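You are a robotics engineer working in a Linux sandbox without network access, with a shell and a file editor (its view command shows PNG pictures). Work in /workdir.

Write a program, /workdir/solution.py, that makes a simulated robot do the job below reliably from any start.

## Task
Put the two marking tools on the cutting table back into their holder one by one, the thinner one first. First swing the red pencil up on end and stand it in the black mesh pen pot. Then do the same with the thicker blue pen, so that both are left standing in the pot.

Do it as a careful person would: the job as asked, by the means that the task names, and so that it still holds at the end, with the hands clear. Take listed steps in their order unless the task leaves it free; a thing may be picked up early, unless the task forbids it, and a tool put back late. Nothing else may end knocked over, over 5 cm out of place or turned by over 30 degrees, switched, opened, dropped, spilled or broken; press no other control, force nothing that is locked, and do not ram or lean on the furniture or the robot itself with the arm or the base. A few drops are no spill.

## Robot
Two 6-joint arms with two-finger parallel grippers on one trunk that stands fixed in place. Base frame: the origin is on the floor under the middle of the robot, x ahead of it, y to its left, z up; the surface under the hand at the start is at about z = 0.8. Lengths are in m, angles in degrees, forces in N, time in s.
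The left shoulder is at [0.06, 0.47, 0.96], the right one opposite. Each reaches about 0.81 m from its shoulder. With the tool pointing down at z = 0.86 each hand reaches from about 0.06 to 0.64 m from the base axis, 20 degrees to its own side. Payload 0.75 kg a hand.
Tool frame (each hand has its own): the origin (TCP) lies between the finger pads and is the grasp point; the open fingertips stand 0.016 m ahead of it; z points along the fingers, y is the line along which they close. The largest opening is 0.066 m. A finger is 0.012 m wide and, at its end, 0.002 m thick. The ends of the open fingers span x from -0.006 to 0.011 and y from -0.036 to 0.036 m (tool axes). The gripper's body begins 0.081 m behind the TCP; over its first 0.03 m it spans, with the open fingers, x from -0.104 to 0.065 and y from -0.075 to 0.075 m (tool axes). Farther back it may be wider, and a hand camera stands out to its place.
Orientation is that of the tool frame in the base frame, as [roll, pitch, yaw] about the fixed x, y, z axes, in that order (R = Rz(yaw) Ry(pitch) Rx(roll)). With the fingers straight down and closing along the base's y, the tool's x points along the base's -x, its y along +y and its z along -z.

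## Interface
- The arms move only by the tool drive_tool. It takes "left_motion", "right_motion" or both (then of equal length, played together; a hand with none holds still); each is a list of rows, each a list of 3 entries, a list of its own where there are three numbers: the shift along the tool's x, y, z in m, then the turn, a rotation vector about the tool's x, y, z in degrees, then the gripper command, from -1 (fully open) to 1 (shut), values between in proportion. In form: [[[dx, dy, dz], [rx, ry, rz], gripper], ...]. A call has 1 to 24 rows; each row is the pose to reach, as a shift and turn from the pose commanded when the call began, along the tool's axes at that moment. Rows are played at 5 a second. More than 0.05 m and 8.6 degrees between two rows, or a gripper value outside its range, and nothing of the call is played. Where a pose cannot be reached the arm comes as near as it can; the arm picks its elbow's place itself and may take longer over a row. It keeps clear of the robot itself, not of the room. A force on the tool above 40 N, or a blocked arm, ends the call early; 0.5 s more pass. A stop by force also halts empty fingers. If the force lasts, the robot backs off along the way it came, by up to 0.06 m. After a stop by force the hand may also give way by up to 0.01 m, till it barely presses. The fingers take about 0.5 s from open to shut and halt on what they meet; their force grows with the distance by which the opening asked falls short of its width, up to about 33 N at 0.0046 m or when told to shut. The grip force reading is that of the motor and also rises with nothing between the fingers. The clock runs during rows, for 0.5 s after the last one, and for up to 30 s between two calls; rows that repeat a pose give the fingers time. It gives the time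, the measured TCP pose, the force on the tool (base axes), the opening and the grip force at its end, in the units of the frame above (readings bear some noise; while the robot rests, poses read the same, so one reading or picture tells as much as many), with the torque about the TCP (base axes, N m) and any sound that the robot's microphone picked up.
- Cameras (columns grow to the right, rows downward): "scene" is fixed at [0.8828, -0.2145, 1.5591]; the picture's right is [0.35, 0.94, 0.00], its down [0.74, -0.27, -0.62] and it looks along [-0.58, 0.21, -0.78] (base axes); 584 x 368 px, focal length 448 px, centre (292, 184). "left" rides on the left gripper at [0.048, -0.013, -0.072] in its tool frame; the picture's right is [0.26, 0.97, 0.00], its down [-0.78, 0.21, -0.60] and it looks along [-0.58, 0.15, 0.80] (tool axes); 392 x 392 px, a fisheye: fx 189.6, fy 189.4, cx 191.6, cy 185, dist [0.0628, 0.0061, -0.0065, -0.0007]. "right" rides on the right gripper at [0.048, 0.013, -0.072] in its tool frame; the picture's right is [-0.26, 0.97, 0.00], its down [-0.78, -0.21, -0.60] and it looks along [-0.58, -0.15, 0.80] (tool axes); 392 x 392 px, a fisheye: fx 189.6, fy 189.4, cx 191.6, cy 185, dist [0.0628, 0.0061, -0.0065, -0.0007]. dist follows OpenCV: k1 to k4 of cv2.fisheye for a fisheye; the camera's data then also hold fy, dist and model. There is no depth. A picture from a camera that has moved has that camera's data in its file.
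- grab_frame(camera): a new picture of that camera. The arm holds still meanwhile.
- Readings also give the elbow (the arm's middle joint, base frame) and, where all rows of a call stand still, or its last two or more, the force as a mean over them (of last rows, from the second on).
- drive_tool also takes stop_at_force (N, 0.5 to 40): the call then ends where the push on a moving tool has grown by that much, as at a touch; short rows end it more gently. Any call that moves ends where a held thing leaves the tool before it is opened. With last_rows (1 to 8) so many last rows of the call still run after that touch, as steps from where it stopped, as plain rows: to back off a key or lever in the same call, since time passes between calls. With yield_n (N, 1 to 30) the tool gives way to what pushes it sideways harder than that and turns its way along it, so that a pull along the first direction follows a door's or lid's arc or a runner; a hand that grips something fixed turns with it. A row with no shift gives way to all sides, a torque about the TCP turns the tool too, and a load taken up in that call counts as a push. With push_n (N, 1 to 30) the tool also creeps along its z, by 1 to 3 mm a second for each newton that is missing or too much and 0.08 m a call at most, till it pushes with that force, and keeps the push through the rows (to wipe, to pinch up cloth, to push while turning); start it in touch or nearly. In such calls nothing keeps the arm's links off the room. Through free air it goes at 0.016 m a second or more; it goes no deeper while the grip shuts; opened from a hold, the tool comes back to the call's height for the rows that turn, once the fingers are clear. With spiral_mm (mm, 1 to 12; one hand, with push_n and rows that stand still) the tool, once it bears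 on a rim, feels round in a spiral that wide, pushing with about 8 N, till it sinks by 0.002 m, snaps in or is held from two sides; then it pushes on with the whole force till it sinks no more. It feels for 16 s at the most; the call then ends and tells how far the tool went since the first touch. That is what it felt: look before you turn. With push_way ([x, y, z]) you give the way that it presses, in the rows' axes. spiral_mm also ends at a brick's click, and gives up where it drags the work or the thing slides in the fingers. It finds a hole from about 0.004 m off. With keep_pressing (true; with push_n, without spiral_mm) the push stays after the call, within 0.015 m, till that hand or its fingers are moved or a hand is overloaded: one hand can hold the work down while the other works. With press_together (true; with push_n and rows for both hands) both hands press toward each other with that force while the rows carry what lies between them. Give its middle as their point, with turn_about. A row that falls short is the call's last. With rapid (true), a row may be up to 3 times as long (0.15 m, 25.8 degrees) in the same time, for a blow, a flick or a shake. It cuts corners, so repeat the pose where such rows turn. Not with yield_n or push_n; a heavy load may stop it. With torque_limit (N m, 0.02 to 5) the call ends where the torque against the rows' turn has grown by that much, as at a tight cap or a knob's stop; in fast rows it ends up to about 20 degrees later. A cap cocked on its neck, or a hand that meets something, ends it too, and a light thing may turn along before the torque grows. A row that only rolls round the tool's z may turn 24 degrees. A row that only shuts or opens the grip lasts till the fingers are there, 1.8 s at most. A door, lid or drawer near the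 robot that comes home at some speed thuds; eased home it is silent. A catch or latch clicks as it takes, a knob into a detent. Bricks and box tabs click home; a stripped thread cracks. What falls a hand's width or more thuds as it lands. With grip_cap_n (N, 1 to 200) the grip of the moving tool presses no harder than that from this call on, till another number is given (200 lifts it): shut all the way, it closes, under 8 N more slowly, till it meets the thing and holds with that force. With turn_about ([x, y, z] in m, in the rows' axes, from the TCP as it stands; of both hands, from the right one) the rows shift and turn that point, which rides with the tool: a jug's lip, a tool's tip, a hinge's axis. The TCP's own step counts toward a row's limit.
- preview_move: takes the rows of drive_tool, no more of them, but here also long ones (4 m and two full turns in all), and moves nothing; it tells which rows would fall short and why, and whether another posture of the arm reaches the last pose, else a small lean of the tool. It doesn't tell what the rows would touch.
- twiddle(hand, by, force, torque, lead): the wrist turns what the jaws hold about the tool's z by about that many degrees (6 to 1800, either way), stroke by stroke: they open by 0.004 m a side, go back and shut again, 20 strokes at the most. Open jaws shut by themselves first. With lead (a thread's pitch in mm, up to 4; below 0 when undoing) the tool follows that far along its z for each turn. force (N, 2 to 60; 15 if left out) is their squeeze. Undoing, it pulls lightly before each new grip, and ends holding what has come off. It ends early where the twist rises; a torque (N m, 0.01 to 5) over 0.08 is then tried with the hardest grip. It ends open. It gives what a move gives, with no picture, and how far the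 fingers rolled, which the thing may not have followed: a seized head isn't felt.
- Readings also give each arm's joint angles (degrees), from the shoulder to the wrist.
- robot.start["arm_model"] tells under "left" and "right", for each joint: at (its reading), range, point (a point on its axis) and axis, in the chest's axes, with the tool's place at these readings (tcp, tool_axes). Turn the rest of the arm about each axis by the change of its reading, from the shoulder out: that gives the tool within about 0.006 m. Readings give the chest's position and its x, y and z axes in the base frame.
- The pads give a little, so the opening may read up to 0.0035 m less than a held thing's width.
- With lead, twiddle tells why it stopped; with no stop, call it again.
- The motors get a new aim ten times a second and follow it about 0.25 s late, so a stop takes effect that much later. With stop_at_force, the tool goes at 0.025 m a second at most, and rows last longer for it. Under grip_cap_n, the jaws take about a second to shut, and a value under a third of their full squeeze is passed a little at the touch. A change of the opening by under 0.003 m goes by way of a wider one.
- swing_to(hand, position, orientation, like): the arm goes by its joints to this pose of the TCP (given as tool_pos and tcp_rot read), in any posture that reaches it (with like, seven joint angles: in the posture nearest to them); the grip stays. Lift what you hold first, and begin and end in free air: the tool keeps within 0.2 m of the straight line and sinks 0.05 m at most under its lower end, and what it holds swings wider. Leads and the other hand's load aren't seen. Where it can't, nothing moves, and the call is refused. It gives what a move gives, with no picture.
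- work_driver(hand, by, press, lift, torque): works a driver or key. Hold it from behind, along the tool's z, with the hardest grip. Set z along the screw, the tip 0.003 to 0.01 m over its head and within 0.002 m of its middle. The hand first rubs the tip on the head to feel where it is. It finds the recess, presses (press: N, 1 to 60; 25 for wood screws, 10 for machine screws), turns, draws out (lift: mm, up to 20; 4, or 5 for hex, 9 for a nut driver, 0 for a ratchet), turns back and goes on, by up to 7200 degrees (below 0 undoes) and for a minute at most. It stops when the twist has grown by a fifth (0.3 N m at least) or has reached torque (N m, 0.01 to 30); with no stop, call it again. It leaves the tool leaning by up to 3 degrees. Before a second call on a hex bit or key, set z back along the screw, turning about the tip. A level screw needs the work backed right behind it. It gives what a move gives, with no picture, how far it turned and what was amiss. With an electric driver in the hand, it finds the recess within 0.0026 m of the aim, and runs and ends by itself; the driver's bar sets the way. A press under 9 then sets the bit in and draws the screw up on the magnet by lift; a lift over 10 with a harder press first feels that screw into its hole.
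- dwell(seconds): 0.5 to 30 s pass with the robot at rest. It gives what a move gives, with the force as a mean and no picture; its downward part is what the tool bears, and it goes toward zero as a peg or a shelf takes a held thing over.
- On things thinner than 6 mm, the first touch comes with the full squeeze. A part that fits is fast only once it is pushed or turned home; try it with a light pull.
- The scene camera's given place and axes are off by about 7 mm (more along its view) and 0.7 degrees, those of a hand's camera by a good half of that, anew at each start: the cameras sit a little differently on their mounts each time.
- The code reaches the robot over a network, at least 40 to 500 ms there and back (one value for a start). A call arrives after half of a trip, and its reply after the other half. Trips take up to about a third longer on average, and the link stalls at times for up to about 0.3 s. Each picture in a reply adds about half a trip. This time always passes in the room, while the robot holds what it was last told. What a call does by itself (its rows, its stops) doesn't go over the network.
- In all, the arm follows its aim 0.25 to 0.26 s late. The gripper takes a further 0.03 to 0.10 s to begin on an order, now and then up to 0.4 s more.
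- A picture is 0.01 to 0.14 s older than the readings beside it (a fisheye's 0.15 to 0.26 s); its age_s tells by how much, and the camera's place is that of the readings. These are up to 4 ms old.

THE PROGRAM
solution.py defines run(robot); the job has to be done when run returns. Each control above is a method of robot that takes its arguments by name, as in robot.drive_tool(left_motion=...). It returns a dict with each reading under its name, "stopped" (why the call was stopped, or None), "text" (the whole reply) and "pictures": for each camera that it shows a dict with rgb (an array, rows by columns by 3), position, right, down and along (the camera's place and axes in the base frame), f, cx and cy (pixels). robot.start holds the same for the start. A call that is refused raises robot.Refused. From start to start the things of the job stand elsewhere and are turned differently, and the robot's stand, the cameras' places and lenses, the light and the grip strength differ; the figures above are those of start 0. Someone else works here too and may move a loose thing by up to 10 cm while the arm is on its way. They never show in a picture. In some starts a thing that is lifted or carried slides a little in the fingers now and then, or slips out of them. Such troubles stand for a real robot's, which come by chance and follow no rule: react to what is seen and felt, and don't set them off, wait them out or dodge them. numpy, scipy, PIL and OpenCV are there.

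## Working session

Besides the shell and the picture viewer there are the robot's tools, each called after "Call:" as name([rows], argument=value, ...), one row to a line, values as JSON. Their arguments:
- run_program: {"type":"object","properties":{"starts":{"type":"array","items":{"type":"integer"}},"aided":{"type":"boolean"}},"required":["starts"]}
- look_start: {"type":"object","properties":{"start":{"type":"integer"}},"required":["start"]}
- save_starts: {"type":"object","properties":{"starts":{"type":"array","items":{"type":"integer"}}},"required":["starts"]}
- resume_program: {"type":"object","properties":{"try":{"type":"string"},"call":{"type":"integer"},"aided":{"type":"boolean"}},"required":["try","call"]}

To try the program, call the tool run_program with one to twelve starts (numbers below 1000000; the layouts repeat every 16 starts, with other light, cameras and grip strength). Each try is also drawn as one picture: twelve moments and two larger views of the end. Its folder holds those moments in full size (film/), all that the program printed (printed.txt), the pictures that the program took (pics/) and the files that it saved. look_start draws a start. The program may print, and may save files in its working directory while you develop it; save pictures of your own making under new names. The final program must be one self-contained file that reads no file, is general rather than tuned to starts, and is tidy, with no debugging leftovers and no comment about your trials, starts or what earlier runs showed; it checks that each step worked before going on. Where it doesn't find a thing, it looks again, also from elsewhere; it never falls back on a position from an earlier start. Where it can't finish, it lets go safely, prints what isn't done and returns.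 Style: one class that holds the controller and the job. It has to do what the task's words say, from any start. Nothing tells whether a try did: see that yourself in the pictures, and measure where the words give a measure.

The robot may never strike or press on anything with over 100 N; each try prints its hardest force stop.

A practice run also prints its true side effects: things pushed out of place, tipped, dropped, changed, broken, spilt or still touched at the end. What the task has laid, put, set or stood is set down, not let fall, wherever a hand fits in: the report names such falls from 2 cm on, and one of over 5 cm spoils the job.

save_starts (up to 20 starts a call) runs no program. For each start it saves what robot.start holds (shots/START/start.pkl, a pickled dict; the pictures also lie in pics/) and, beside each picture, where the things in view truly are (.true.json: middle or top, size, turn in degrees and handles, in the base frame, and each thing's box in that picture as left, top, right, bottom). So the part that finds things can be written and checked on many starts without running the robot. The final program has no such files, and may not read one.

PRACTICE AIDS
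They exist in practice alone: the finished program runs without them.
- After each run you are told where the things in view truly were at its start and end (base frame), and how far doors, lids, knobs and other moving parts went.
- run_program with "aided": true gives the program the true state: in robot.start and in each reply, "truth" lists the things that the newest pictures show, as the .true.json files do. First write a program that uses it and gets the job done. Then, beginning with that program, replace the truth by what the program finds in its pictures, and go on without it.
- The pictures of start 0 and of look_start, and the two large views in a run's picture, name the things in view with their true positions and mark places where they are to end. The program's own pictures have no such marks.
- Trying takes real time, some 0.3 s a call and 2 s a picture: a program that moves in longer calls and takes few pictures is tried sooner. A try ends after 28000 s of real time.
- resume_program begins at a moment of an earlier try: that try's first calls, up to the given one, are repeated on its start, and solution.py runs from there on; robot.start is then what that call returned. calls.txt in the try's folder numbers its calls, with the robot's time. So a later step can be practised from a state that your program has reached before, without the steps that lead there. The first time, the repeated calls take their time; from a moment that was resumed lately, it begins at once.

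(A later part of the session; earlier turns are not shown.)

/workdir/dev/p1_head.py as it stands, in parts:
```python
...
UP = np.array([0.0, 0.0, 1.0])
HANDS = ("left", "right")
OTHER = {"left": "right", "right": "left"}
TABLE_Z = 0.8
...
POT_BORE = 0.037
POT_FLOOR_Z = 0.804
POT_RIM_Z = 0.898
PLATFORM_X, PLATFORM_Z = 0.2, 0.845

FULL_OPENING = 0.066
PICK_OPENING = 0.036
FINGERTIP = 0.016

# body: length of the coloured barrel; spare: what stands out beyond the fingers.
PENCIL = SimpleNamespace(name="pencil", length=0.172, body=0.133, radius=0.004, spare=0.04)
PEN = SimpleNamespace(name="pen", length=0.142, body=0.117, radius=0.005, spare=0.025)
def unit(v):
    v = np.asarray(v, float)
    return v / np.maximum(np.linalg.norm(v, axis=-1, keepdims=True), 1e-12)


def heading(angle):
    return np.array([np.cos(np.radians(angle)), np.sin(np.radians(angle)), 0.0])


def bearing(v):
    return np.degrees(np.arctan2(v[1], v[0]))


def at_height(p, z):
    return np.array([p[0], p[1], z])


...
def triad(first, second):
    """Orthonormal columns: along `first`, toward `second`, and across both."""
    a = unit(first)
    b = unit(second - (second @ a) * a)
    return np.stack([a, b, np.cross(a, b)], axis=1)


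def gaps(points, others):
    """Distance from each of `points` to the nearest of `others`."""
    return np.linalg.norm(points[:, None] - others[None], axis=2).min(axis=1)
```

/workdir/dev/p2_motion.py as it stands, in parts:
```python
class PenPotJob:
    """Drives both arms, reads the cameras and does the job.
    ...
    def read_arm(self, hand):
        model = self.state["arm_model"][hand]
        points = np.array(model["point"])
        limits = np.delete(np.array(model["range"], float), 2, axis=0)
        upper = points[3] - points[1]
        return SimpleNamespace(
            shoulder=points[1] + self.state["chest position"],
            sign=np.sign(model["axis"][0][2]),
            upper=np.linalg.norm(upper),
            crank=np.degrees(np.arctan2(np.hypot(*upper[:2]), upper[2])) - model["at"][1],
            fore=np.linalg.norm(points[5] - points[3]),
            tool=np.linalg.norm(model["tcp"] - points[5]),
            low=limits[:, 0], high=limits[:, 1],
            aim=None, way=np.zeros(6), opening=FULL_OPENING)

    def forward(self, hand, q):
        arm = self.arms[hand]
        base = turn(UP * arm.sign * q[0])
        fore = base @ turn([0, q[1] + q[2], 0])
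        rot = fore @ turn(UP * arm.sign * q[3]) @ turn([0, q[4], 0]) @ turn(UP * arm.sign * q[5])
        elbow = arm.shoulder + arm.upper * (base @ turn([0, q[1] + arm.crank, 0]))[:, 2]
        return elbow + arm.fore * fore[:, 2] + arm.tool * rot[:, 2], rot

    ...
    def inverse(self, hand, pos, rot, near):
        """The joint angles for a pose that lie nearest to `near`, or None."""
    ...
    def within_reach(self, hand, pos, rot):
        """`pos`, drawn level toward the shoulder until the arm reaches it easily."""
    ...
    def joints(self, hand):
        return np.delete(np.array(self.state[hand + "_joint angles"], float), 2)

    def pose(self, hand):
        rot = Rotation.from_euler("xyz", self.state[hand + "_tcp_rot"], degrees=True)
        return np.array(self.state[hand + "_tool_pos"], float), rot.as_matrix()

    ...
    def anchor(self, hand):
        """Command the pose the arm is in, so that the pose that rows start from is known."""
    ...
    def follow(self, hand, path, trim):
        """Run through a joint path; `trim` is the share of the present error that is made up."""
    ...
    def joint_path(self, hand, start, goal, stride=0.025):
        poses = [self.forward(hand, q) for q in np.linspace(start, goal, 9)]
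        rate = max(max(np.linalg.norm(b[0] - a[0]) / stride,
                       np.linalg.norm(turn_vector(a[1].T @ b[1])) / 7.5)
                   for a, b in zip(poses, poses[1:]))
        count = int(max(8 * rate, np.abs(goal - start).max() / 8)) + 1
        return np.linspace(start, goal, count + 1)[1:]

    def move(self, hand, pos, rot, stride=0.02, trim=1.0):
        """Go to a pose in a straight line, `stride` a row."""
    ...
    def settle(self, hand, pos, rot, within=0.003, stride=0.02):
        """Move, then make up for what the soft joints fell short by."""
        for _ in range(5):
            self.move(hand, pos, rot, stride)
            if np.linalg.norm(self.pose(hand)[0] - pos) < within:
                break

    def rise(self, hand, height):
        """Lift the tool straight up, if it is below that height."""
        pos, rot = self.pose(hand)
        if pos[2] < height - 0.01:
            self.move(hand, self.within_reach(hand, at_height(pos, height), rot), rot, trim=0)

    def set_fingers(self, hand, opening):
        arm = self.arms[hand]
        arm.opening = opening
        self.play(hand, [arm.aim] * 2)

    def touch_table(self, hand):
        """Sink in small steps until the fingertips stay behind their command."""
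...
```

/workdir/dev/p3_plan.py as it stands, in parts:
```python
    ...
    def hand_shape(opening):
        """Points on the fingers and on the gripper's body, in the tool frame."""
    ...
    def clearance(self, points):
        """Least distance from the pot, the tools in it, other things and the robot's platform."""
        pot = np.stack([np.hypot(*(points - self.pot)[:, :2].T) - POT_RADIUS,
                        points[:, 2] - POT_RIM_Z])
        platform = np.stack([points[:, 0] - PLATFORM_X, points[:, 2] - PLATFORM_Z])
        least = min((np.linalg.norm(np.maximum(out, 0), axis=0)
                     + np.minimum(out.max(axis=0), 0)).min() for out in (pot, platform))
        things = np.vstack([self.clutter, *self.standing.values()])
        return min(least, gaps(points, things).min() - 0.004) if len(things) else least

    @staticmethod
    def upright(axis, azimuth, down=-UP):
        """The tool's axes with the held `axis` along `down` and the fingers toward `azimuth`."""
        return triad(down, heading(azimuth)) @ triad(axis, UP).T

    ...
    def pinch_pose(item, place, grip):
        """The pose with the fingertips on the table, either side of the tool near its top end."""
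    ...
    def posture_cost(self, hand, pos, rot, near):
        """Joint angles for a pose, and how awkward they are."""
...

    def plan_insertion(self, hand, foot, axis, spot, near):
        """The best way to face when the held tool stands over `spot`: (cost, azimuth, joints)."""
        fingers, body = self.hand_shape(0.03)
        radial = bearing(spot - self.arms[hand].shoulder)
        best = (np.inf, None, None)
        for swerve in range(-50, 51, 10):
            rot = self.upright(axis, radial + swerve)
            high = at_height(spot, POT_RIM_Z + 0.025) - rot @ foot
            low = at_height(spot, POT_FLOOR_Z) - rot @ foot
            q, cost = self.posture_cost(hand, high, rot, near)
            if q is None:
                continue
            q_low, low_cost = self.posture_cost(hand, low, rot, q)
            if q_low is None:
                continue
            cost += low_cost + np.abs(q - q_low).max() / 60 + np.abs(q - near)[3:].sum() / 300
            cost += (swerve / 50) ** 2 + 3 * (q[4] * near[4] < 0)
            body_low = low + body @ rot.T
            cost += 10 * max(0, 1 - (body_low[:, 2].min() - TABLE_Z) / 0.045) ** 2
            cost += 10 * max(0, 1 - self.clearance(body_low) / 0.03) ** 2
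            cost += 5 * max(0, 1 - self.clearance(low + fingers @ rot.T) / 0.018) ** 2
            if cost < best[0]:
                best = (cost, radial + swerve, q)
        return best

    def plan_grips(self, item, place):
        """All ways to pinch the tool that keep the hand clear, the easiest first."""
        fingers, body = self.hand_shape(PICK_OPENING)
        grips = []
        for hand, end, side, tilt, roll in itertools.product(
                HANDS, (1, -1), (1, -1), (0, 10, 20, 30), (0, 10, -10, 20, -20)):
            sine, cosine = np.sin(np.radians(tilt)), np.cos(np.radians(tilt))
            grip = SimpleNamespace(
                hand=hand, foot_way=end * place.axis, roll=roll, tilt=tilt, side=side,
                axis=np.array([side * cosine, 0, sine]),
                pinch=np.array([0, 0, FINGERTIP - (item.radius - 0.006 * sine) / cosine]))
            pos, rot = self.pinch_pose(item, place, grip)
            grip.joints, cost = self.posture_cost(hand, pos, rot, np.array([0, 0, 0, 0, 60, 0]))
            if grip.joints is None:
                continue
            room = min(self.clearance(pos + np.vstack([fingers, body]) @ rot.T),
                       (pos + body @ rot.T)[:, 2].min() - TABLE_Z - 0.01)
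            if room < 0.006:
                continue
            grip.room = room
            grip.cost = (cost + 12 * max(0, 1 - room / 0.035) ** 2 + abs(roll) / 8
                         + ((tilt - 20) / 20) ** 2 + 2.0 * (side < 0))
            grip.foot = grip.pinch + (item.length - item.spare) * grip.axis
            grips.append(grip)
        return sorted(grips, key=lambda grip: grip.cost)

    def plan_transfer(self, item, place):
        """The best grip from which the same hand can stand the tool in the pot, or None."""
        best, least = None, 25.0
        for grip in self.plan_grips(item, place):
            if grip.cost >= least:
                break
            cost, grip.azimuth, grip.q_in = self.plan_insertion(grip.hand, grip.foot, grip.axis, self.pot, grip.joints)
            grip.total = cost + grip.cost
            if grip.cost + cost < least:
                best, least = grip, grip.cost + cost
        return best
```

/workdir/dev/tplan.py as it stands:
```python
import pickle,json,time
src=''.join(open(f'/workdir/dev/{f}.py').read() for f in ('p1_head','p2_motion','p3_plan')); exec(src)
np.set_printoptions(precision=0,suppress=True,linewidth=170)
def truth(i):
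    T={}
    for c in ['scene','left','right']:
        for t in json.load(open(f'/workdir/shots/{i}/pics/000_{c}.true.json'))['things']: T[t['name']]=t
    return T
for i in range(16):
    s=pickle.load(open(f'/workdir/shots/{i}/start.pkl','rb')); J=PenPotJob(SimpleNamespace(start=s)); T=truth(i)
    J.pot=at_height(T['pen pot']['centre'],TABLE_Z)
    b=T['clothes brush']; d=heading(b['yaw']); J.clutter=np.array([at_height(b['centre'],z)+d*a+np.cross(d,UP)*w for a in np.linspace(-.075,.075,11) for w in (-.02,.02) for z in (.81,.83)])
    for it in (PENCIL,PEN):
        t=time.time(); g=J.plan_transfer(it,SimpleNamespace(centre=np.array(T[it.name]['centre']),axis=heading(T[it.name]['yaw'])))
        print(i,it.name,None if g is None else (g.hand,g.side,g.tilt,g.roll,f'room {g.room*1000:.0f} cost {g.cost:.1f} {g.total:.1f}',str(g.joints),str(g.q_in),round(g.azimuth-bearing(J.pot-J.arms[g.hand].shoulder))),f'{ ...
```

```bash
cd /workdir; cat >> dev/p3_plan.py <<'E'
    def hand_points(self, hand):
        pos, rot = self.pose(hand)
        return pos + np.vstack(self.hand_shape(self.arms[hand].opening)) @ rot.T

    def path_is_clear(self, hand, path, load):
        shape = np.vstack([*self.hand_shape(self.arms[hand].opening), load])
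        other = self.hand_points(OTHER[hand])
        for q in path:
            pos, rot = self.forward(hand, q)
            points = pos + shape @ rot.T
            if (self.clearance(points) < 0.02 or points[:, 2].min() < TABLE_Z + 0.06
                    or gaps(points, other).min() < 0.03):
                return False
        return True

    def swing(self, hand, pos, rot, near, load=np.empty((0, 3))):
        """Go by the joints to a pose, rising first and coming from above where that is needed."""
        here, here_rot = self.pose(hand)
        for before, after in sorted(itertools.product((0, 0.05, 0.1, 0.15), repeat=2), key=sum):
            raised = self.within_reach(hand, here + before * UP, here_rot)
            start = self.inverse(hand, raised, here_rot, self.joints(hand))
            goal = self.inverse(hand, self.within_reach(hand, pos + after * UP, rot), rot, near)
            if start is None or goal is None:
                continue
            if not self.path_is_clear(hand, self.joint_path(hand, start, goal), load):
                continue
            if before:
                self.move(hand, raised, here_rot, trim=0)
            self.follow(hand, self.joint_path(hand, self.joints(hand), goal), trim=0)
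            if after:
                self.move(hand, self.within_reach(hand, pos, rot), rot)
            return
        raise RuntimeError(f"the {hand} arm has no clear way to {pos.round(3)}")

    def rest(self, hand):
        """Draw the hand back, out of the other's way and out of the pictures."""
        q = np.array([15.0, -25.0, 100.0, 0.0, 85.0, 15.0])
        if np.abs(self.joints(hand) - q).max() > 8:
            self.swing(hand, *self.forward(hand, q), q)

    def point_camera(self, hand, target, distance, dip, swerve=0):
        """Look down by `dip` at `target`, so that it shows just ahead of the open fingers."""
        arm = self.arms[hand]
        sight = heading(bearing(target - arm.shoulder) + swerve) * np.cos(np.radians(dip))
        sight = sight - UP * np.sin(np.radians(dip))
        rot = triad(sight, UP) @ triad([0.02, 0, FINGERTIP] - arm.lens, np.array([-1.0, 0, 0])).T
        arm.opening = FULL_OPENING
        self.swing(hand, target - distance * sight - rot @ arm.lens, rot, np.array([0, 0, 0, 0, 60, 0]))

E
python3 - <<'E'
p='/workdir/dev/p2_motion.py'; s=open(p).read()
s=s.replace("""        upper = points[3] - points[1]
""","""        upper = points[3] - points[1]
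        pos, rot = self.pose(hand)
""").replace("""            low=limits[:, 0], high=limits[:, 1],
""","""            low=limits[:, 0], high=limits[:, 1],
            lens=rot.T @ (self.state["pictures"][hand]["position"] - pos),
""")
open(p,'w').write(s)
E
cat > dev/aided.py <<'E'
    def note(self,*a):
        self.lines.append(f"{self.state['time']:.1f} "+' '.join(str(x) for x in a))
    def snap(self,cam,tag):
        r=self.robot.grab_frame(camera=cam)
        for t in r['truth']: self.T[t['name']]=t
        self.log.append(dict(tag=tag,cam=cam,pic=r['pictures'][cam],truth=r['truth'],state={k:v for k,v in self.state.items() if k not in('pictures','text','arm_model')},item=self.cur,extra=self.extra))
    def place(self,item):
        t=self.T[item.name]; return SimpleNamespace(centre=np.array(t['centre']),axis=heading(t['yaw']))
    def inhand(self,item,grip,tag):
        t=self.T[item.name]; p,R=self.pose(grip.hand); c=R.T@(np.array(t['centre'])-p); want=grip.foot-grip.axis*item.length/2
        self.note(tag,'centre in tool err',((c-want)*1000).round(0),'world',((np.array(t['centre'])-p-R@want)*1000).round(0),t['yaw'],t['tilt'],t['foot_top_z'],self.state[grip.hand+'_opening'])
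    def do(self,item):
        self.cur=item.name; self.extra=None
        self.snap('scene','start')
        self.pot=at_height(self.T['pen pot']['centre'],TABLE_Z)
        if 'clothes brush' in self.T:
            b=self.T['clothes brush']; d=heading(b['yaw']); self.clutter=np.array([at_height(b['centre'],z)+d*a+np.cross(d,UP)*w for a in np.linspace(-.075,.075,11) for w in (-.02,.02) for z in (.81,.83)])
        pl=self.place(item); grip=self.plan_transfer(item,pl); h=grip.hand; o=OTHER[h]; self.extra=dict(vars(grip))
        self.note('plan',h,grip.side,grip.tilt,grip.roll,grip.joints.round(),grip.q_in.round())
        self.rest(o)
        pos,rot=self.pinch_pose(item,pl,grip); self.arms[h].opening=FULL_OPENING
        self.swing(h,pos+0.13*UP,rot,grip.joints); self.snap(h,'hover1'); self.snap('scene','hover1')
        pl2=self.place(item)
        if np.linalg.norm(pl2.centre-pl.centre)>0.005: self.note('MOVED',pl.centre,pl2.centre); raise RuntimeError('moved')
        self.arms[h].opening=PICK_OPENING
        self.settle(h,pos+0.05*UP,rot); self.snap(h,'hover2')
        self.settle(h,pos+0.022*UP,rot); self.snap(h,'hover3')
        self.touch_table(h); self.snap(h,'touch')
        self.set_fingers(h,0); self.snap(h,'shut'); self.inhand(item,grip,'shut')
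        self.rise(h,0.97); self.snap(h,'lifted'); self.inhand(item,grip,'lifted')
        if self.state[h+'_opening']<0.003: raise RuntimeError('empty')
        self.point_camera(o,at_height(self.pot,0.92),0.32,42); self.snap(o,'bg'); self.snap('scene','bg')
        self.note('pot',self.pot,self.T['pen pot']['centre']); self.pot=at_height(self.T['pen pot']['centre'],TABLE_Z)
        spot=self.pot.copy()
        if item is PEN:
            t=self.T['pencil']; spot=spot+0.018*np.cross(heading(t['yaw']),UP)
        cost,az,q=self.plan_insertion(h,grip.foot,grip.axis,spot,self.joints(h)); rot=self.upright(grip.axis,az)
        load=np.linspace(grip.foot,grip.foot-item.length*grip.axis,8)
        self.swing(h,at_height(spot,POT_RIM_Z+0.05)-rot@grip.foot,rot,q,load)
        self.settle(h,at_height(spot,POT_RIM_Z+0.025)-rot@grip.foot,rot)
        for c in (o,'scene',h): self.snap(c,'above')
        self.inhand(item,grip,'above')
        t=self.T[item.name]; p,R=self.pose(h); fix=np.array(t['centre'])-p-R@(grip.foot-grip.axis*item.length/2)
        self.settle(h,at_height(spot,POT_RIM_Z-0.03)-rot@grip.foot-fix,rot,stride=0.01)
        for c in (o,'scene'): self.snap(c,'half')
        self.inhand(item,grip,'half')
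        self.settle(h,at_height(spot,POT_FLOOR_Z+0.003)-rot@grip.foot-fix,rot,stride=0.01)
        for c in (o,'scene'): self.snap(c,'down')
        self.inhand(item,grip,'down')
        self.set_fingers(h,0.03)
        p,R=self.pose(h); self.move(h,p-0.07*R[:,2]+0.02*UP,R)
        for c in (o,'scene',h): self.snap(c,'released')
        self.note('released',self.T[item.name],self.T['pen pot']['centre'])
    def run(self):
        import pickle
        self.log=[];self.lines=[];self.T={t['name']:t for t in self.state['truth']}
        try:
            for h in HANDS: self.anchor(h)
            for item in (PENCIL,PEN):
                for k in range(3):
                    try: self.do(item); break
                    except RuntimeError as e:
                        self.note('FAILED',e); print(item.name,e)
                        for h in HANDS: self.set_fingers(h,0.04); self.rise(h,1.0); self.snap(h,'fail')
            for h in HANDS: self.rest(h)
            self.snap('scene','end')
        finally:
            pickle.dump(self.log,open('log.pkl','wb')); open('notes.txt','w').write('\n'.join(self.lines)+'\n')

def run(robot):
    PenPotJob(robot).run()
E
cat dev/p1_head.py dev/p2_motion.py dev/p3_plan.py dev/aided.py > solution.py
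```

```text
(no output)
```

Call:
run_program(starts=[0,14], aided=true)

```text
start 0: the program ran to its end; ended at 178 s after 151 calls; force stops 1, the hardest at 40 N; side effects: none; picture: runs/004_start0/film.png
truly, at the start (base frame, m): pencil middle [0.457, 0.178, 0.804], turned 149.0 degrees; pen middle [0.502, -0.246, 0.805], turned 155.0 degrees; clothes brush middle [0.34, 0.355, 0.816], turned -78.0 degrees; pen pot middle [0.53, 0.022, 0.849], turned 161.0 degrees; curved ruler middle [0.777, 0.326, 0.801], turned -97.0 degrees
truly, at the end (base frame, m): pencil middle [0.531, 0.007, 0.876], turned -121.0 degrees; pen pot top [0.533, 0.025, 0.804], turned 161.0 degrees; pen middle [0.516, 0.011, 0.87], turned -90.0 degrees; clothes brush middle [0.34, 0.355, 0.816], turned -78.0 degrees
pen the right arm was stopped: stopped in row 4 (right hand): the force on the tool passed its limit at 40 N (the readings are from after the stop); the commanded pose is now the measured one
pen empty
pen empty

start 14: the program ran to its end; ended at 110 s after 96 calls; force stops 0; side effects: none; picture: runs/004_start14/film.png
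truly, at the start (base frame, m): pencil middle [0.319, 0.158, 0.804], turned 36.0 degrees; pen pot top [0.521, 0.03, 0.804], turned -32.0 degrees; pen middle [0.509, -0.18, 0.805], turned -104.0 degrees; clothes brush middle [0.34, 0.355, 0.816], turned -78.0 degrees; pen pot middle [0.521, 0.03, 0.849], turned -32.0 degrees
truly, at the end (base frame, m): pencil middle [0.501, 0.046, 0.876], turned 129.0 degrees; pen pot top [0.511, 0.033, 0.804], turned -45.0 degrees; pen middle [0.521, 0.026, 0.864], turned -95.0 degrees
```

```bash
cd /workdir; cat runs/004_start0/notes.txt | cut -c1-190; echo; cat runs/004_start14/notes.txt | cut -c1-190
```

```text
1.8 plan left 1 20 10 [  43.   22.  113.  -28.   30. -147.] [ 35.  24.  82.  77.  27. -86.]
20.0 touch 3.5 21.3 [3.9, -3.1, 6.0]
21.1 touch 2.7 18.6 [1.6, -2.0, 6.4]
22.2 touch 3.0 15.6 [3.4, -3.6, 6.9]
23.4 touch 2.8 12.8 [2.3, -3.8, 5.9]
24.5 touch 3.6 9.2 [3.2, -2.4, 5.7]
25.6 touch 1.5 7.7 [1.3, -2.7, 9.2]
26.7 touch 0.2 7.5 [-3.4, -0.6, 16.1]
27.8 touch 0.1 7.4 [-7.4, 2.0, 21.4]
29.6 shut centre in tool err [ -3. -10.   4.] world [ 4. 10. -3.] 149.0 9 [0.799, 0.808] 0.0053
32.4 lifted centre in tool err [-5. -6.  4.] world [ 1.  8. -4.] 148.0 10 [0.949, 0.958] 0.0053
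36.7 pot [0.53  0.022 0.8  ] [0.53, 0.022, 0.849]
48.0 above centre in tool err [1. 1. 0.] world [ 1.  0. -1.] -89.0 88 [0.923, 1.095] 0.0053
52.1 half centre in tool err [-2.  2.  0.] world [ 2. -0.  2.] -79.0 88 [0.87, 1.042] 0.0053
55.1 down centre in tool err [-4.  2. -0.] world [ 3. -0.  3.] -119.0 89 [0.812, 0.984] 0.0053
59.3 released {'name': 'pencil', 'centre': [0.526, 0.005, 0.876], 'size': [0.172, 0.008, 0.008], 'yaw': -120.0, 'tilt': 57, 'foot_top_z': [0.803, 0.95]} [0.53, 0.022, 0.849]
59.3 plan right 1 20 0 [ 39.  29.  99. -26.  45. -98.] [ 35.  36.  65.  72.  41. -83.]
76.5 touch 3.1 21.9 [3.3, 1.9, 6.2]
77.7 touch 3.8 18.1 [1.6, 1.2, 4.7]
78.8 touch 3.4 14.7 [2.0, 2.4, 4.7]
79.9 touch 2.6 12.1 [-0.2, 0.3, 4.8]
81.0 touch 2.8 9.3 [0.1, 1.1, 5.7]
82.1 touch 2.8 6.5 [2.7, 2.1, 6.0]
83.2 touch 2.7 3.8 [0.5, 1.1, 5.5]
84.3 touch 3.3 0.5 [2.5, 2.7, 7.2]
85.4 touch 0.1 0.4 [-1.6, 0.4, 9.0]
86.5 touch 0.1 0.3 [-3.5, -0.9, 14.1]
88.3 shut centre in tool err [ 2. -1. -1.] world [2. 0. 2.] 156.0 6 [0.799, 0.811] 0.0078
91.3 lifted centre in tool err [ 3.  1. -0.] world [ 2. -2.  1.] 156.0 5 [0.955, 0.967] 0.0078
95.3 pot [0.53  0.022 0.8  ] [0.53, 0.022, 0.849]
101.5 above centre in tool err [1. 5. 3.] world [-4.  4. -2.] -57.0 90 [0.922, 1.064] 0.0078
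104.5 half centre in tool err [-0.  6.  3.] world [-5.  4. -1.] -26.0 90 [0.869, 1.011] 0.0078
111.3 FAILED the right arm was stopped: stopped in row 4 (right hand): the force on the tool passed its limit at 40 N (the readings are from after the stop); the commanded pose is now the me
116.2 plan right -1 30 0 [ 35.  55.  52.  29.  58. -69.] [  53.   34.   62.  -43.   35. -128.]
128.5 touch 3.8 22.6 [4.5, 1.9, 4.3]
129.6 touch 4.0 18.6 [-0.3, -0.1, 5.0]
130.8 touch 1.9 16.7 [4.7, 1.7, 5.6]
131.9 touch 3.5 13.2 [4.5, 3.5, 5.1]
133.0 touch 3.8 9.4 [2.0, 0.4, 5.4]
134.1 touch 1.3 8.2 [1.7, 0.9, 5.8]
135.2 touch 0.3 7.9 [1.2, -0.6, 6.1]
136.3 touch 0.2 7.7 [-1.7, -2.0, 9.3]
138.1 shut centre in tool err [-27.  -2. -54.] world [ 2. -4. 60.] -88.0 111 [0.802, 0.938] 0.0
141.1 lifted centre in tool err [49. -3. 79.] world [  5.  -1. -93.] -90.0 111 [0.802, 0.938] 0.0
141.1 FAILED empty
145.9 plan right -1 30 0 [ 36.  54.  55.  29.  56. -68.] [  53.   34.   62.  -43.   35. -128.]
153.6 touch 3.0 23.3 [1.9, 0.1, 5.4]
154.7 touch 2.2 21.1 [5.0, 2.8, 4.8]
155.8 touch 2.9 18.2 [5.6, 3.5, 4.6]
156.9 touch 2.0 16.2 [3.6, 2.7, 4.1]
158.0 touch 4.8 11.4 [-5.0, -4.6, 4.1]
159.1 touch 2.3 9.1 [0.6, -0.1, 4.4]
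160.2 touch 2.0 7.1 [-0.7, -1.3, 5.9]
161.3 touch 0.1 7.0 [-4.2, -4.2, 7.9]
162.4 touch 0.1 7.0 [-5.8, -6.7, 9.9]
164.3 shut centre in tool err [-30.   4. -53.] world [-4. -1. 61.] -90.0 111 [0.802, 0.938] 0.0
167.3 lifted centre in tool err [49.  7. 78.] world [ -5.  -2. -92.] -90.0 111 [0.802, 0.938] 0.0
167.3 FAILED empty

1.6 plan left 1 20 0 [ 34.  29. 100.  22.  60.  58.] [ 56.  26.  79. -76.  41.  89.]
12.4 touch 3.0 18.9 [-1.2, 0.0, 4.4]
13.4 touch 2.8 16.1 [1.1, 0.1, 4.3]
14.4 touch 1.2 14.9 [3.6, -2.2, 5.6]
15.4 touch 3.4 11.4 [1.3, -1.8, 5.4]
16.4 touch 3.1 8.3 [3.8, -1.2, 6.2]
17.4 touch 5.1 3.3 [4.2, -2.2, 4.9]
18.4 touch 1.2 2.0 [3.9, -0.9, 5.6]
19.4 touch 1.6 0.4 [0.1, 1.4, 7.9]
20.4 touch 0.2 0.3 [-1.2, 1.9, 13.4]
21.4 touch 0.1 0.2 [-0.8, 3.4, 18.8]
23.0 shut centre in tool err [ 2. -0. -2.] world [-1. -1.  2.] 38.0 19 [0.799, 0.809] 0.0061
25.8 lifted centre in tool err [ 2. -0. -1.] world [-1. -1.  1.] 38.0 20 [0.955, 0.966] 0.0061
29.8 pot [0.521 0.03  0.8  ] [0.521, 0.03, 0.849]
35.4 above centre in tool err [4. 5. 5.] world [ 5.  4. -5.] 102.0 92 [0.918, 1.091] 0.0055
37.9 half centre in tool err [3. 6. 5.] world [ 5.  5. -4.] 108.0 92 [0.868, 1.04] 0.0055
40.4 down centre in tool err [1. 6. 5.] world [ 6.  5. -2.] 112.0 92 [0.809, 0.981] 0.0055
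43.7 released {'name': 'pencil', 'centre': [0.507, 0.038, 0.875], 'size': [0.172, 0.008, 0.008], 'yaw': 149.0, 'tilt': 126, 'foot_top_z': [0.803, 0.947]} [0.521, 0.03, 0.849]
43.7 plan right 1 20 0 [ 23.  33.  93.  23.  44. 111.] [ 58.  35.  66. -72.  41.  84.]
61.9 touch 3.0 19.6 [2.8, 0.4, 6.0]
62.9 touch 3.0 16.6 [3.1, 1.9, 6.2]
63.9 touch 3.3 13.3 [3.7, 0.9, 6.3]
64.9 touch 4.0 9.3 [0.7, 0.0, 5.1]
65.9 touch 2.3 7.0 [3.8, 0.4, 6.4]
66.9 touch 4.7 2.3 [-3.4, -3.0, 5.0]
67.9 touch 1.7 0.6 [0.1, 0.3, 5.9]
68.9 touch 1.0 -0.4 [0.3, -0.5, 10.4]
69.9 touch 0.1 -0.4 [3.0, -0.1, 13.5]
70.9 touch -0.4 -0.0 [-0.8, -2.9, 16.9]
72.5 shut centre in tool err [ 1.  0. -2.] world [1. 1. 2.] -103.0 2 [0.8, 0.81] 0.008
75.2 lifted centre in tool err [ 1. -1. -2.] world [-0.  1.  2.] -103.0 1 [0.956, 0.968] 0.008
78.7 pot [0.521 0.03  0.8  ] [0.521, 0.03, 0.849]
89.6 above centre in tool err [  7. -10.   2.] world [ 2. -9. -7.] 33.0 86 [0.916, 1.058] 0.008
92.0 half centre in tool err [  6. -10.   2.] world [ 3. -9. -7.] 30.0 87 [0.867, 1.01] 0.008
94.5 down centre in tool err [  6. -11.   2.] world [  4. -11.  -7.] 32.0 87 [0.807, 0.95] 0.008
98.3 released {'name': 'pen', 'centre': [0.521, 0.026, 0.864], 'size': [0.142, 0.012, 0.01], 'yaw': -95.0, 'tilt': 123, 'foot_top_z': [0.801, 0.926]} [0.511, 0.033, 0.849]
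```

View /workdir/runs/004_start0/film.png

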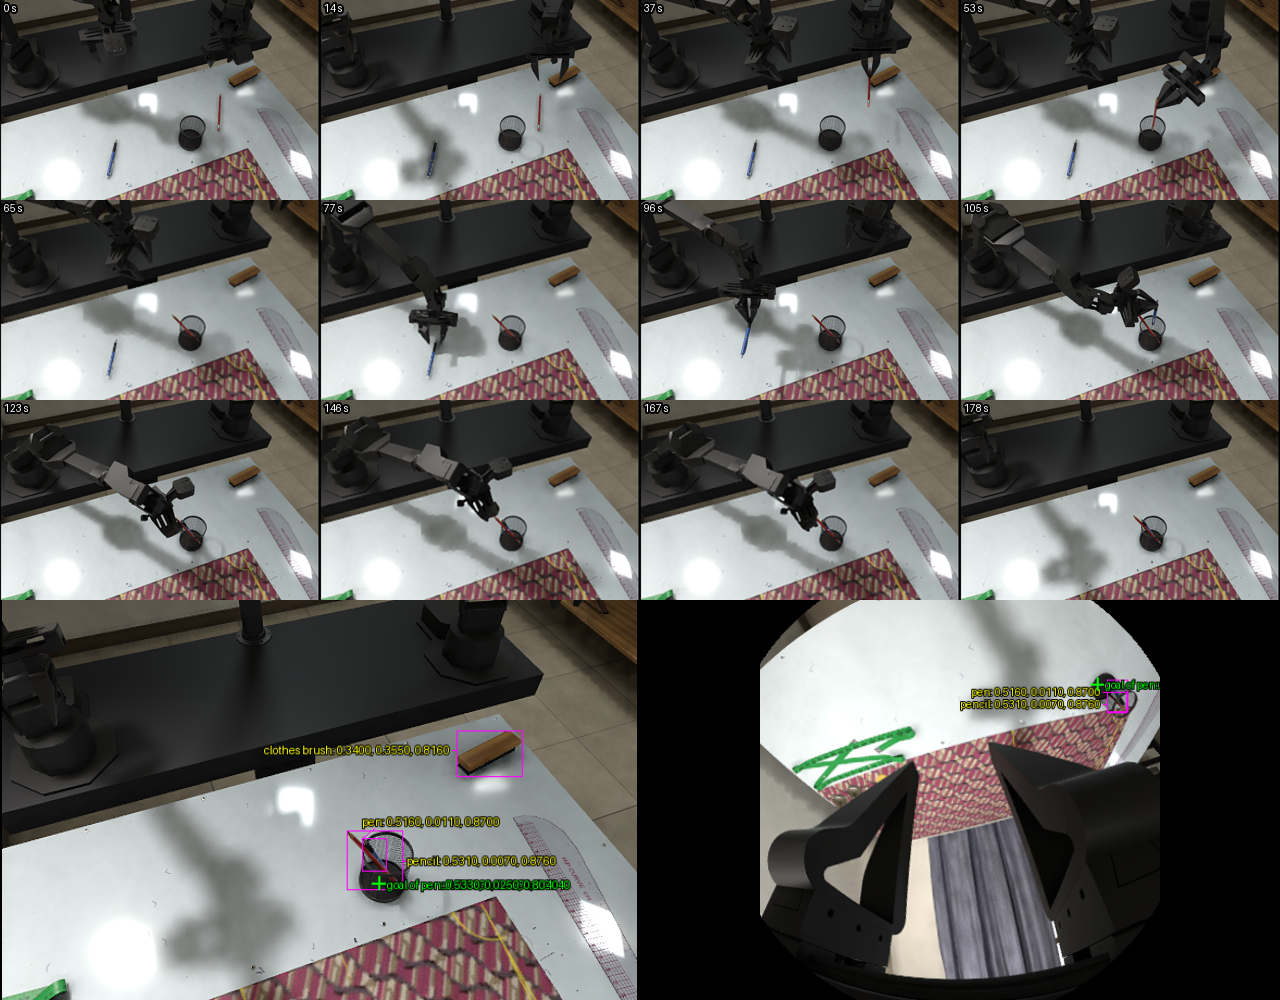

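```bash
cd /workdir
cat > dev/showlog.py <<'E'
import sys,pickle,cv2,numpy as np
# showlog.py cols scale run:item:tag:cam ...   (cam: scene, own, obs)
cols,sc=int(sys.argv[1]),float(sys.argv[2]); ims=[]
for spec in sys.argv[3:]:
    run,item,tags,cam=spec.split(':'); L=pickle.load(open(f'/workdir/runs/{run}/log.pkl','rb'))
    for tag in tags.split(','):
      for e in L:
        own=e['extra']['hand'] if e.get('extra') else None
        c='scene' if e['cam']=='scene' else 'own' if e['cam']==own else 'obs'
        if e['item']==item and e['tag']==tag and c==cam:
            im=e['pic']['rgb'][...,::-1].copy()
            if c=='scene': im=cv2.copyMakeBorder(im[:,96:488],0,24,0,0,0)
            im=cv2.resize(im,None,fx=sc,fy=sc,interpolation=cv2.INTER_CUBIC); cv2.putText(im,f'{run} {item} {tag}',(3,im.shape[0]-5),0,0.45,(0,255,255),1); ims.append(im); break
while len(ims)%cols: ims.append(np.zeros_like(ims[0]))
cv2.imwrite('/tmp/a.png',np.vstack([np.hstack(ims[i:i+cols]) for i in range(0,len(ims),cols)]))
E
python3 dev/showlog.py 4 1 004_start14:pencil:bg,above,down,released:obs 004_start14:pen:above,half,down,released:obs 004_start14:pen:hover1,hover2,above:own 004_start0:pen:above:scene
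```

```text
(no output)
```

View /tmp/a.png

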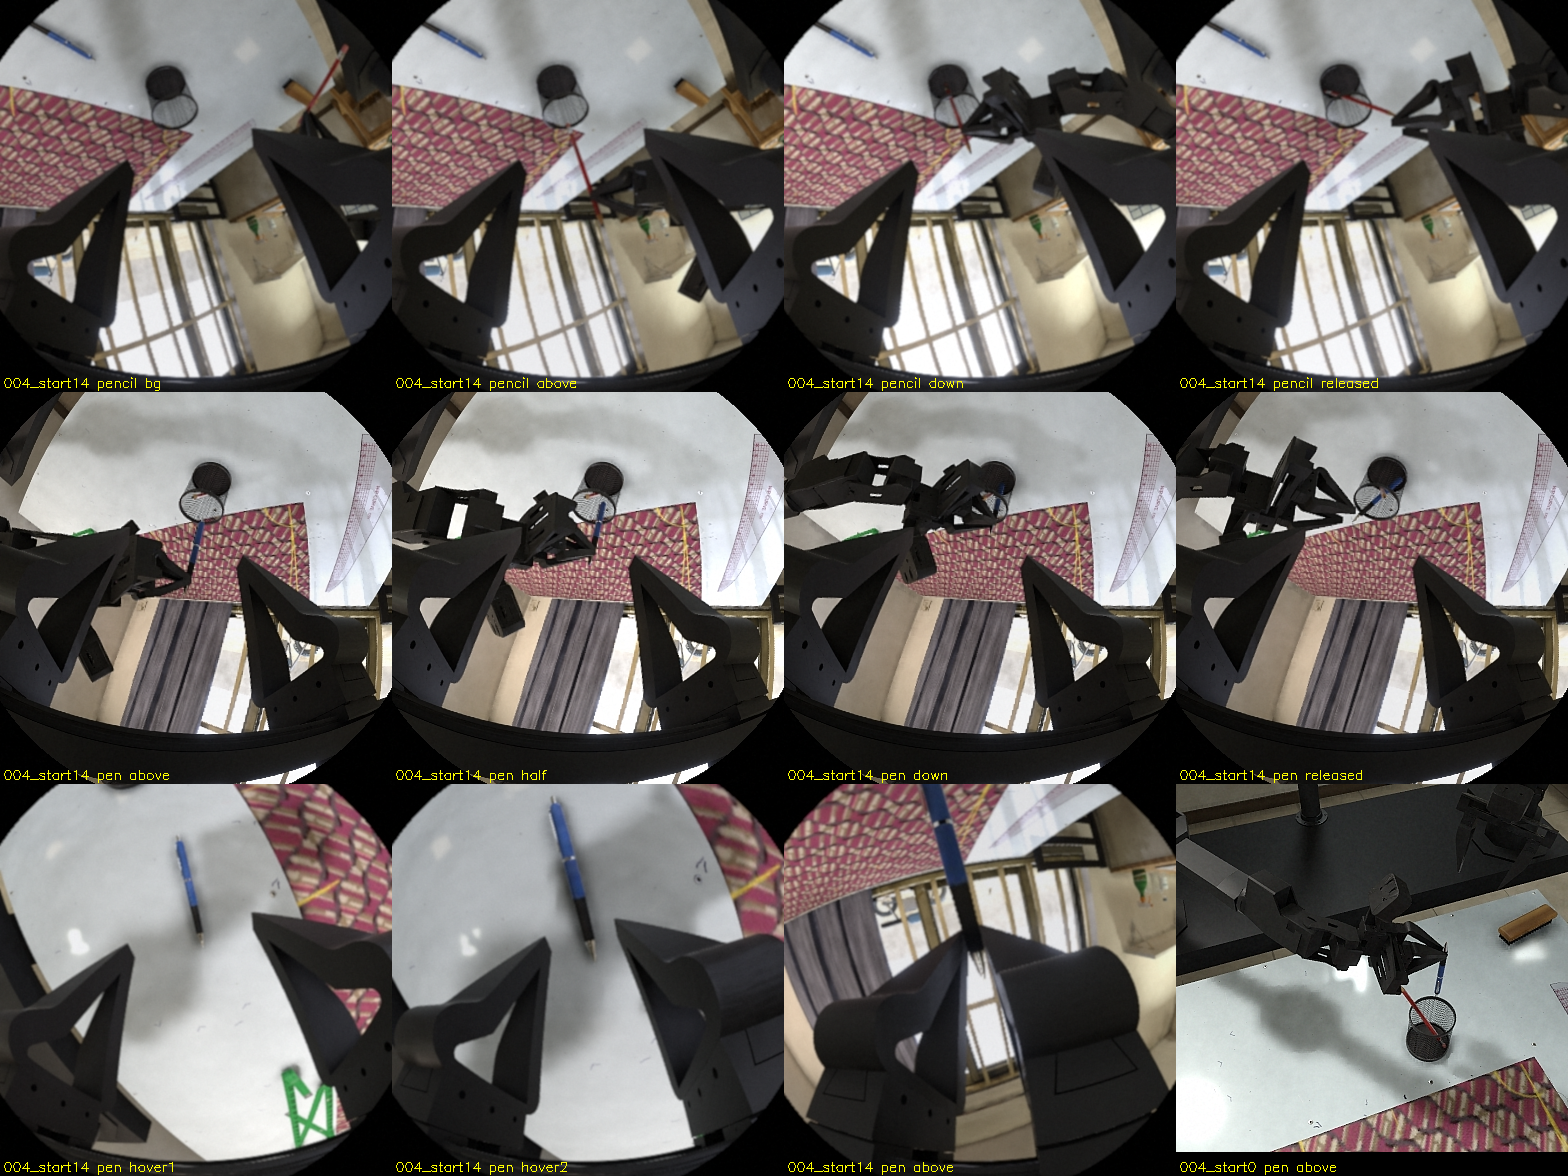

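```bash
cd /workdir; python3 - <<'E'
p='/workdir/dev/p3_plan.py'; s=open(p).read()
a=s.index("    def plan_insertion("); b=s.index("    def plan_grips(")
s=s[:a]+'''    def stands(self, item, away=None):
        """Ways to stand the tool in the pot, the best first.

        It should lean toward the bearing `away` and keep off the wall and the tool inside.
        """
        middle = (POT_FLOOR_Z + POT_RIM_Z) / 2
        heights = np.linspace(POT_FLOOR_Z, POT_RIM_Z, 20) - middle
        spots = [at_height(self.pot, middle)]
        if self.standing:
            spots += [spots[0] + radius * heading(angle)
                      for radius in (0.012, 0.019) for angle in range(0, 360, 15)]
        leans = ((10, 0),) if self.standing else ((20, 0), (10, 1.5))
        found = []
        for way, (lean, cost) in [(0, (0, 3))] + list(itertools.product(range(0, 360, 20), leans)):
            slope = UP + np.tan(np.radians(lean)) * heading(way)
            if away is not None:
                cost += 4 * max(0, (between(way, away) if lean else 110) / 45 - 1) ** 2
            rooms = []
            for spot in spots:
                shaft = spot + np.vstack([np.outer(heights, slope), np.outer(heights, UP)])
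                room = POT_BORE - np.hypot(*(shaft - self.pot)[:, :2].T).max()
                for other in self.standing.values():
                    room = min(room, gaps(shaft, other).min() - PENCIL.radius)
                rooms.append(room - item.radius)
            kept = []
            for index in np.argsort(rooms)[::-1]:
                spot = spots[index]
                if len(kept) < 2 and all(np.linalg.norm(spot - k) > 0.02 for k in kept):
                    kept.append(spot)
                    found.append(SimpleNamespace(
                        spot=spot, foot=spot + heights[0] * slope, up=unit(slope), way=way, lean=lean,
                        cost=cost + 12 * max(0, 1 - rooms[index] / 0.014) ** 2))
        return sorted(found, key=lambda stand: stand.cost)

    def plan_insertion(self, grip, stands, near, least=np.inf):
        """The best of `stands` and the way for the hand to face, or None if none costs under `least`."""
        hand = grip.hand
        fingers, body = self.hand_shape(RELEASE_OPENING)
        radial = bearing(self.pot - self.arms[hand].shoulder)
        best = None
        for stand, swerve in itertools.product(stands, (20, -20, 30, -30, 10, -10, 40, -40, 0, 50, -50)):
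            azimuth = radial + swerve
            cost = stand.cost + (swerve / 50) ** 2
            if stand.lean:
                cost += max(0, between(stand.way, azimuth) / 45 - 0.5) ** 2
            if cost >= least:
                continue
            rot = self.upright(grip.axis, azimuth)
            high = at_height(stand.spot, ENTRY_Z) - rot @ grip.foot
            q, high_cost = self.posture_cost(hand, high, rot, near)
            if q is None:
                continue
            rot = self.upright(grip.axis, azimuth, stand.up)
            low = stand.foot - rot @ grip.foot
            q_low, low_cost = self.posture_cost(hand, low, rot, q)
            if q_low is None:
                continue
            cost += high_cost + low_cost + 3 * (q[4] * near[4] < 0)
            cost += np.abs(q - q_low).max() / 60 + np.abs(q - near)[3:].sum() / 300
            if cost >= least:
                continue
            body_low = low + body @ rot.T
            cost += 10 * max(0, 1 - (body_low[:, 2].min() - TABLE_Z) / 0.045) ** 2
            cost += 15 * max(0, 1 - self.clearance(body_low) / 0.03) ** 2
            cost += 15 * max(0, 1 - self.clearance(low + fingers @ rot.T) / 0.016) ** 2
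            if cost < least:
                least = cost
                best = SimpleNamespace(cost=cost, stand=stand, azimuth=azimuth, joints=q)
        return best

'''+s[b:]
a=s.index("    def plan_transfer("); b=s.index("    def hand_points(")
s=s[:a]+'''    def plan_transfer(self, item, place, away):
        """The best grip from which the same hand can stand the tool in the pot, or None."""
        stands = self.stands(item, away)
        best, least = None, 35.0
        for grip in self.plan_grips(item, place)[:40]:
            insertion = self.plan_insertion(grip, stands, grip.joints, least - grip.cost)
            if insertion:
                best, least = grip, grip.cost + insertion.cost
                grip.insertion = insertion
        return best

'''+s[b:]
s=s.replace('''    def upright(axis, azimuth, down=-UP):
        """The tool's axes with the held `axis` along `down` and the fingers toward `azimuth`."""
        return triad(down, heading(azimuth)) @ triad(axis, UP).T''','''    def upright(axis, azimuth, up=UP):
        """The hand's axes with the held `axis` against `up` and the fingers toward `azimuth`."""
        return triad(-up, heading(azimuth)) @ triad(axis, UP).T''')
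s=s.replace('''        things = np.vstack([self.clutter, *self.standing.values()])
''','''        things = np.vstack([self.clutter, *self.standing.values()])
        things = things[np.all((things > points.min(axis=0) - 0.05)
                               & (things < points.max(axis=0) + 0.05), axis=1)]
''')
open(p,'w').write(s)
p='/workdir/dev/p1_head.py'; s=open(p).read()
s=s.replace("PICK_OPENING = 0.036\n","PICK_OPENING = 0.036\nRELEASE_OPENING = 0.032\n").replace("POT_RIM_Z = 0.898\n","POT_RIM_Z = 0.898\nENTRY_Z = POT_RIM_Z + 0.025\n")
s=s.replace("def at_height(","def between(a, b):\n    return abs((a - b + 180) % 360 - 180)\n\n\ndef at_height(")
open(p,'w').write(s)

p='/workdir/dev/aided.py'; s=open(p).read()
s=s.replace("pl=self.place(item); grip=self.plan_transfer(item,pl);","""away=None
        if item is PENCIL:
            pp=np.array(self.T['pen']['centre']); nh=min(HANDS,key=lambda h:np.linalg.norm(pp-self.arms[h].shoulder)); away=bearing(self.pot-self.arms[nh].shoulder)
        pl=self.place(item); grip=self.plan_transfer(item,pl,away);""").replace("grip.joints.round(),grip.q_in.round())","grip.joints.round())")
s=s.replace("self.extra=dict(vars(grip))","self.extra={k:v for k,v in vars(grip).items() if k!='insertion'}")
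s=s.replace("self.point_camera(o,at_height(self.pot,0.92),0.32,42);","self.point_camera(o,at_height(self.pot,0.92),0.3,48,25*self.arms[o].sign); self.robot.dwell(seconds=0.5);")
a=s.index("        spot=self.pot.copy()"); b=s.index("        self.set_fingers(h,0.03)")
s=s[:a]+'''        ins=self.plan_insertion(grip,self.stands(item,away),self.joints(h)); st=ins.stand; spot=st.spot; az=ins.azimuth; rot=self.upright(grip.axis,az)
        self.note('insertion',round(ins.cost,1),'az',round(az),'way',st.way,'lean',st.lean,(st.spot-self.pot).round(3),ins.joints.round())
        load=np.linspace(grip.foot,grip.foot-item.length*grip.axis,8)
        self.swing(h,at_height(spot,POT_RIM_Z+0.05)-rot@grip.foot,rot,ins.joints,load)
        off=np.append(np.random.default_rng().normal(0,0.012,2),0)
        self.settle(h,self.within_reach(h,at_height(spot,ENTRY_Z)+off-rot@grip.foot,rot),rot)
        for c in (o,'scene',h): self.snap(c,'above')
        self.inhand(item,grip,'above')
        t=self.T[item.name]; p,R=self.pose(h); fix=np.array(t['centre'])-p-R@(grip.foot-grip.axis*item.length/2)
        self.settle(h,at_height(spot,ENTRY_Z)-rot@grip.foot-fix,rot)
        self.settle(h,at_height(spot,POT_RIM_Z-0.03)-rot@grip.foot-fix,rot,stride=0.01)
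        for c in (o,'scene'): self.snap(c,'half')
        self.inhand(item,grip,'half')
        rot=self.upright(grip.axis,az,st.up)
        self.move(h,st.foot+0.015*UP-rot@grip.foot-fix,rot,stride=0.01)
        self.settle(h,st.foot+0.003*UP-rot@grip.foot-fix,rot,stride=0.005)
        for c in (o,'scene'): self.snap(c,'down')
        self.inhand(item,grip,'down'); self.note('pot',self.T['pen pot']['centre'])
'''+s[b:]
s=s.replace("self.set_fingers(h,0.03)","self.set_fingers(h,RELEASE_OPENING)")
s=s.replace("""self.T[item.name],self.T['pen pot']['centre'])""","""self.T[item.name]['centre'],self.T[item.name]['foot_top_z'],'pot',self.T['pen pot']['centre'])
        t=self.T[item.name]; c=np.array(t['centre']); sn=np.clip((c[2]-0.805)/(item.length/2),0,1); u=unit(at_height(c-self.T['pen pot']['centre'],0)); d=heading(t['yaw']); d=d*np.sign(d@u)
        up=d*np.sqrt(1-sn*sn)+UP*sn; self.note('leans to',round(bearing(d)),round(np.degrees(np.arccos(sn))))
        self.standing[item.name]=c+np.outer(np.linspace(-1,1,40),up)*item.length/2""")
open(p,'w').write(s)
E
sed -i 's/heading(T\[it.name\]\[.yaw.\])))$/heading(T[it.name]["yaw"])),bearing(J.pot-J.arms["right"].shoulder) if it is PENCIL else None)/' dev/tplan.py
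python3 - <<'E'
p='/workdir/dev/tplan.py'; s=open(p).read()
a=s.index("        print(i,it.name")
s=s[:a]+'''        I=g.insertion; st=I.stand
        print(i,it.name,g.hand,g.side,g.tilt,g.roll,f'room {g.room*1000:.0f} cost {g.cost:.1f} {I.cost:.1f} az {I.azimuth:.0f} way {st.way} lean {st.lean}',(st.spot-J.pot)[:2]*1000,f'{time.time()-t:.1f}s')
        u=heading(st.way); J.standing[it.name]=at_height(J.pot,0.806)-0.031*u+np.outer(np.linspace(0,.172,40),u*.545+UP*.839)
'''
open(p,'w').write(s)
E
python3 dev/tplan.py; cat dev/p1_head.py dev/p2_motion.py dev/p3_plan.py dev/aided.py > solution.py
```

```text
0 pencil left 1 20 10 room 36 cost 1.2 1.7 az -14 way 20 lean 20 [0. 0.] 0.1s
0 pen right 1 20 0 room 49 cost 0.0 3.3 az 26 way 20 lean 10 [-5. 18.] 0.4s
1 pencil right 1 10 0 room 35 cost 0.2 1.2 az 68 way 80 lean 20 [0. 0.] 0.1s
1 pen right 1 20 0 room 49 cost 0.0 3.1 az 58 way 60 lean 10 [18. -5.] 0.2s
2 pencil left 1 30 0 room 26 cost 1.0 1.2 az -19 way 0 lean 20 [0. 0.] 0.1s
2 pen right 1 20 0 room 49 cost 0.0 3.8 az 17 way 0 lean 10 [  0. -19.] 0.4s
3 pencil left 1 20 0 room 49 cost 0.2 1.2 az -10 way 20 lean 20 [0. 0.] 0.0s
3 pen right 1 20 0 room 49 cost 0.0 3.1 az 25 way 20 lean 10 [  5. -18.] 0.3s
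4 pencil left 1 20 0 room 49 cost 0.0 1.4 az -16 way 20 lean 20 [0. 0.] 0.1s
4 pen right 1 20 0 room 37 cost 0.0 3.3 az 24 way 20 lean 10 [-5. 18.] 0.4s
5 pencil left 1 20 0 room 49 cost 0.1 1.4 az -14 way 20 lean 20 [0. 0.] 0.1s
5 pen right 1 20 0 room 49 cost 0.0 2.9 az 24 way 20 lean 10 [  5. -18.] 0.3s
6 pencil left 1 20 0 room 27 cost 0.9 1.3 az -16 way 20 lean 20 [0. 0.] 0.1s
6 pen right 1 20 0 room 49 cost 0.0 3.0 az 25 way 20 lean 10 [-5. 18.] 0.2s
7 pencil left 1 20 0 room 49 cost 0.0 1.8 az -26 way 0 lean 20 [0. 0.] 0.1s
7 pen right 1 20 10 room 30 cost 1.5 3.7 az 2 way 0 lean 10 [ 0. 19.] 0.3s
8 pencil left 1 20 0 room 49 cost 0.0 1.4 az -11 way 20 lean 20 [0. 0.] 0.1s
8 pen right 1 20 0 room 49 cost 0.0 3.0 az 24 way 20 lean 10 [-5. 18.] 0.3s
9 pencil left 1 20 0 room 49 cost 0.0 1.2 az -18 way 20 lean 20 [0. 0.] 0.1s
9 pen right 1 30 0 room 26 cost 1.1 2.7 az 27 way 20 lean 10 [  5. -18.] 0.3s
10 pencil left 1 10 0 room 70 cost 0.2 5.5 az -28 way 40 lean 20 [0. 0.] 0.3s
10 pen right 1 20 20 room 26 cost 3.3 3.2 az 56 way 60 lean 10 [-13.  13.] 0.2s
11 pencil left 1 10 0 room 70 cost 0.2 1.2 az -23 way 20 lean 20 [0. 0.] 0.1s
11 pen right 1 20 0 room 36 cost 0.0 3.2 az 19 way 20 lean 10 [-5. 18.] 0.3s
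12 pencil right 1 30 0 room 26 cost 3.4 1.1 az 54 way 40 lean 20 [0. 0.] 0.3s
12 pen right 1 20 0 room 49 cost 0.3 3.6 az 14 way 20 lean 10 [  9. -16.] 0.3s
13 pencil left 1 20 0 room 49 cost 0.0 1.5 az -14 way 20 lean 20 [0. 0.] 0.1s
13 pen right 1 20 0 room 49 cost 0.0 2.9 az 23 way 20 lean 10 [-5. 18.] 0.3s
14 pencil left 1 20 0 room 41 cost 0.0 1.2 az -14 way 20 lean 20 [0. 0.] 0.1s
14 pen right 1 20 0 room 49 cost 0.0 3.0 az 17 way 20 lean 10 [  5. -18.] 0.2s
15 pencil left 1 20 0 room 49 cost 0.0 1.2 az -21 way 20 lean 20 [0. 0.] 0.1s
15 pen right 1 10 -10 room 47 cost 1.6 3.7 az 25 way 20 lean 10 [  5. -18.] 0.3s
```

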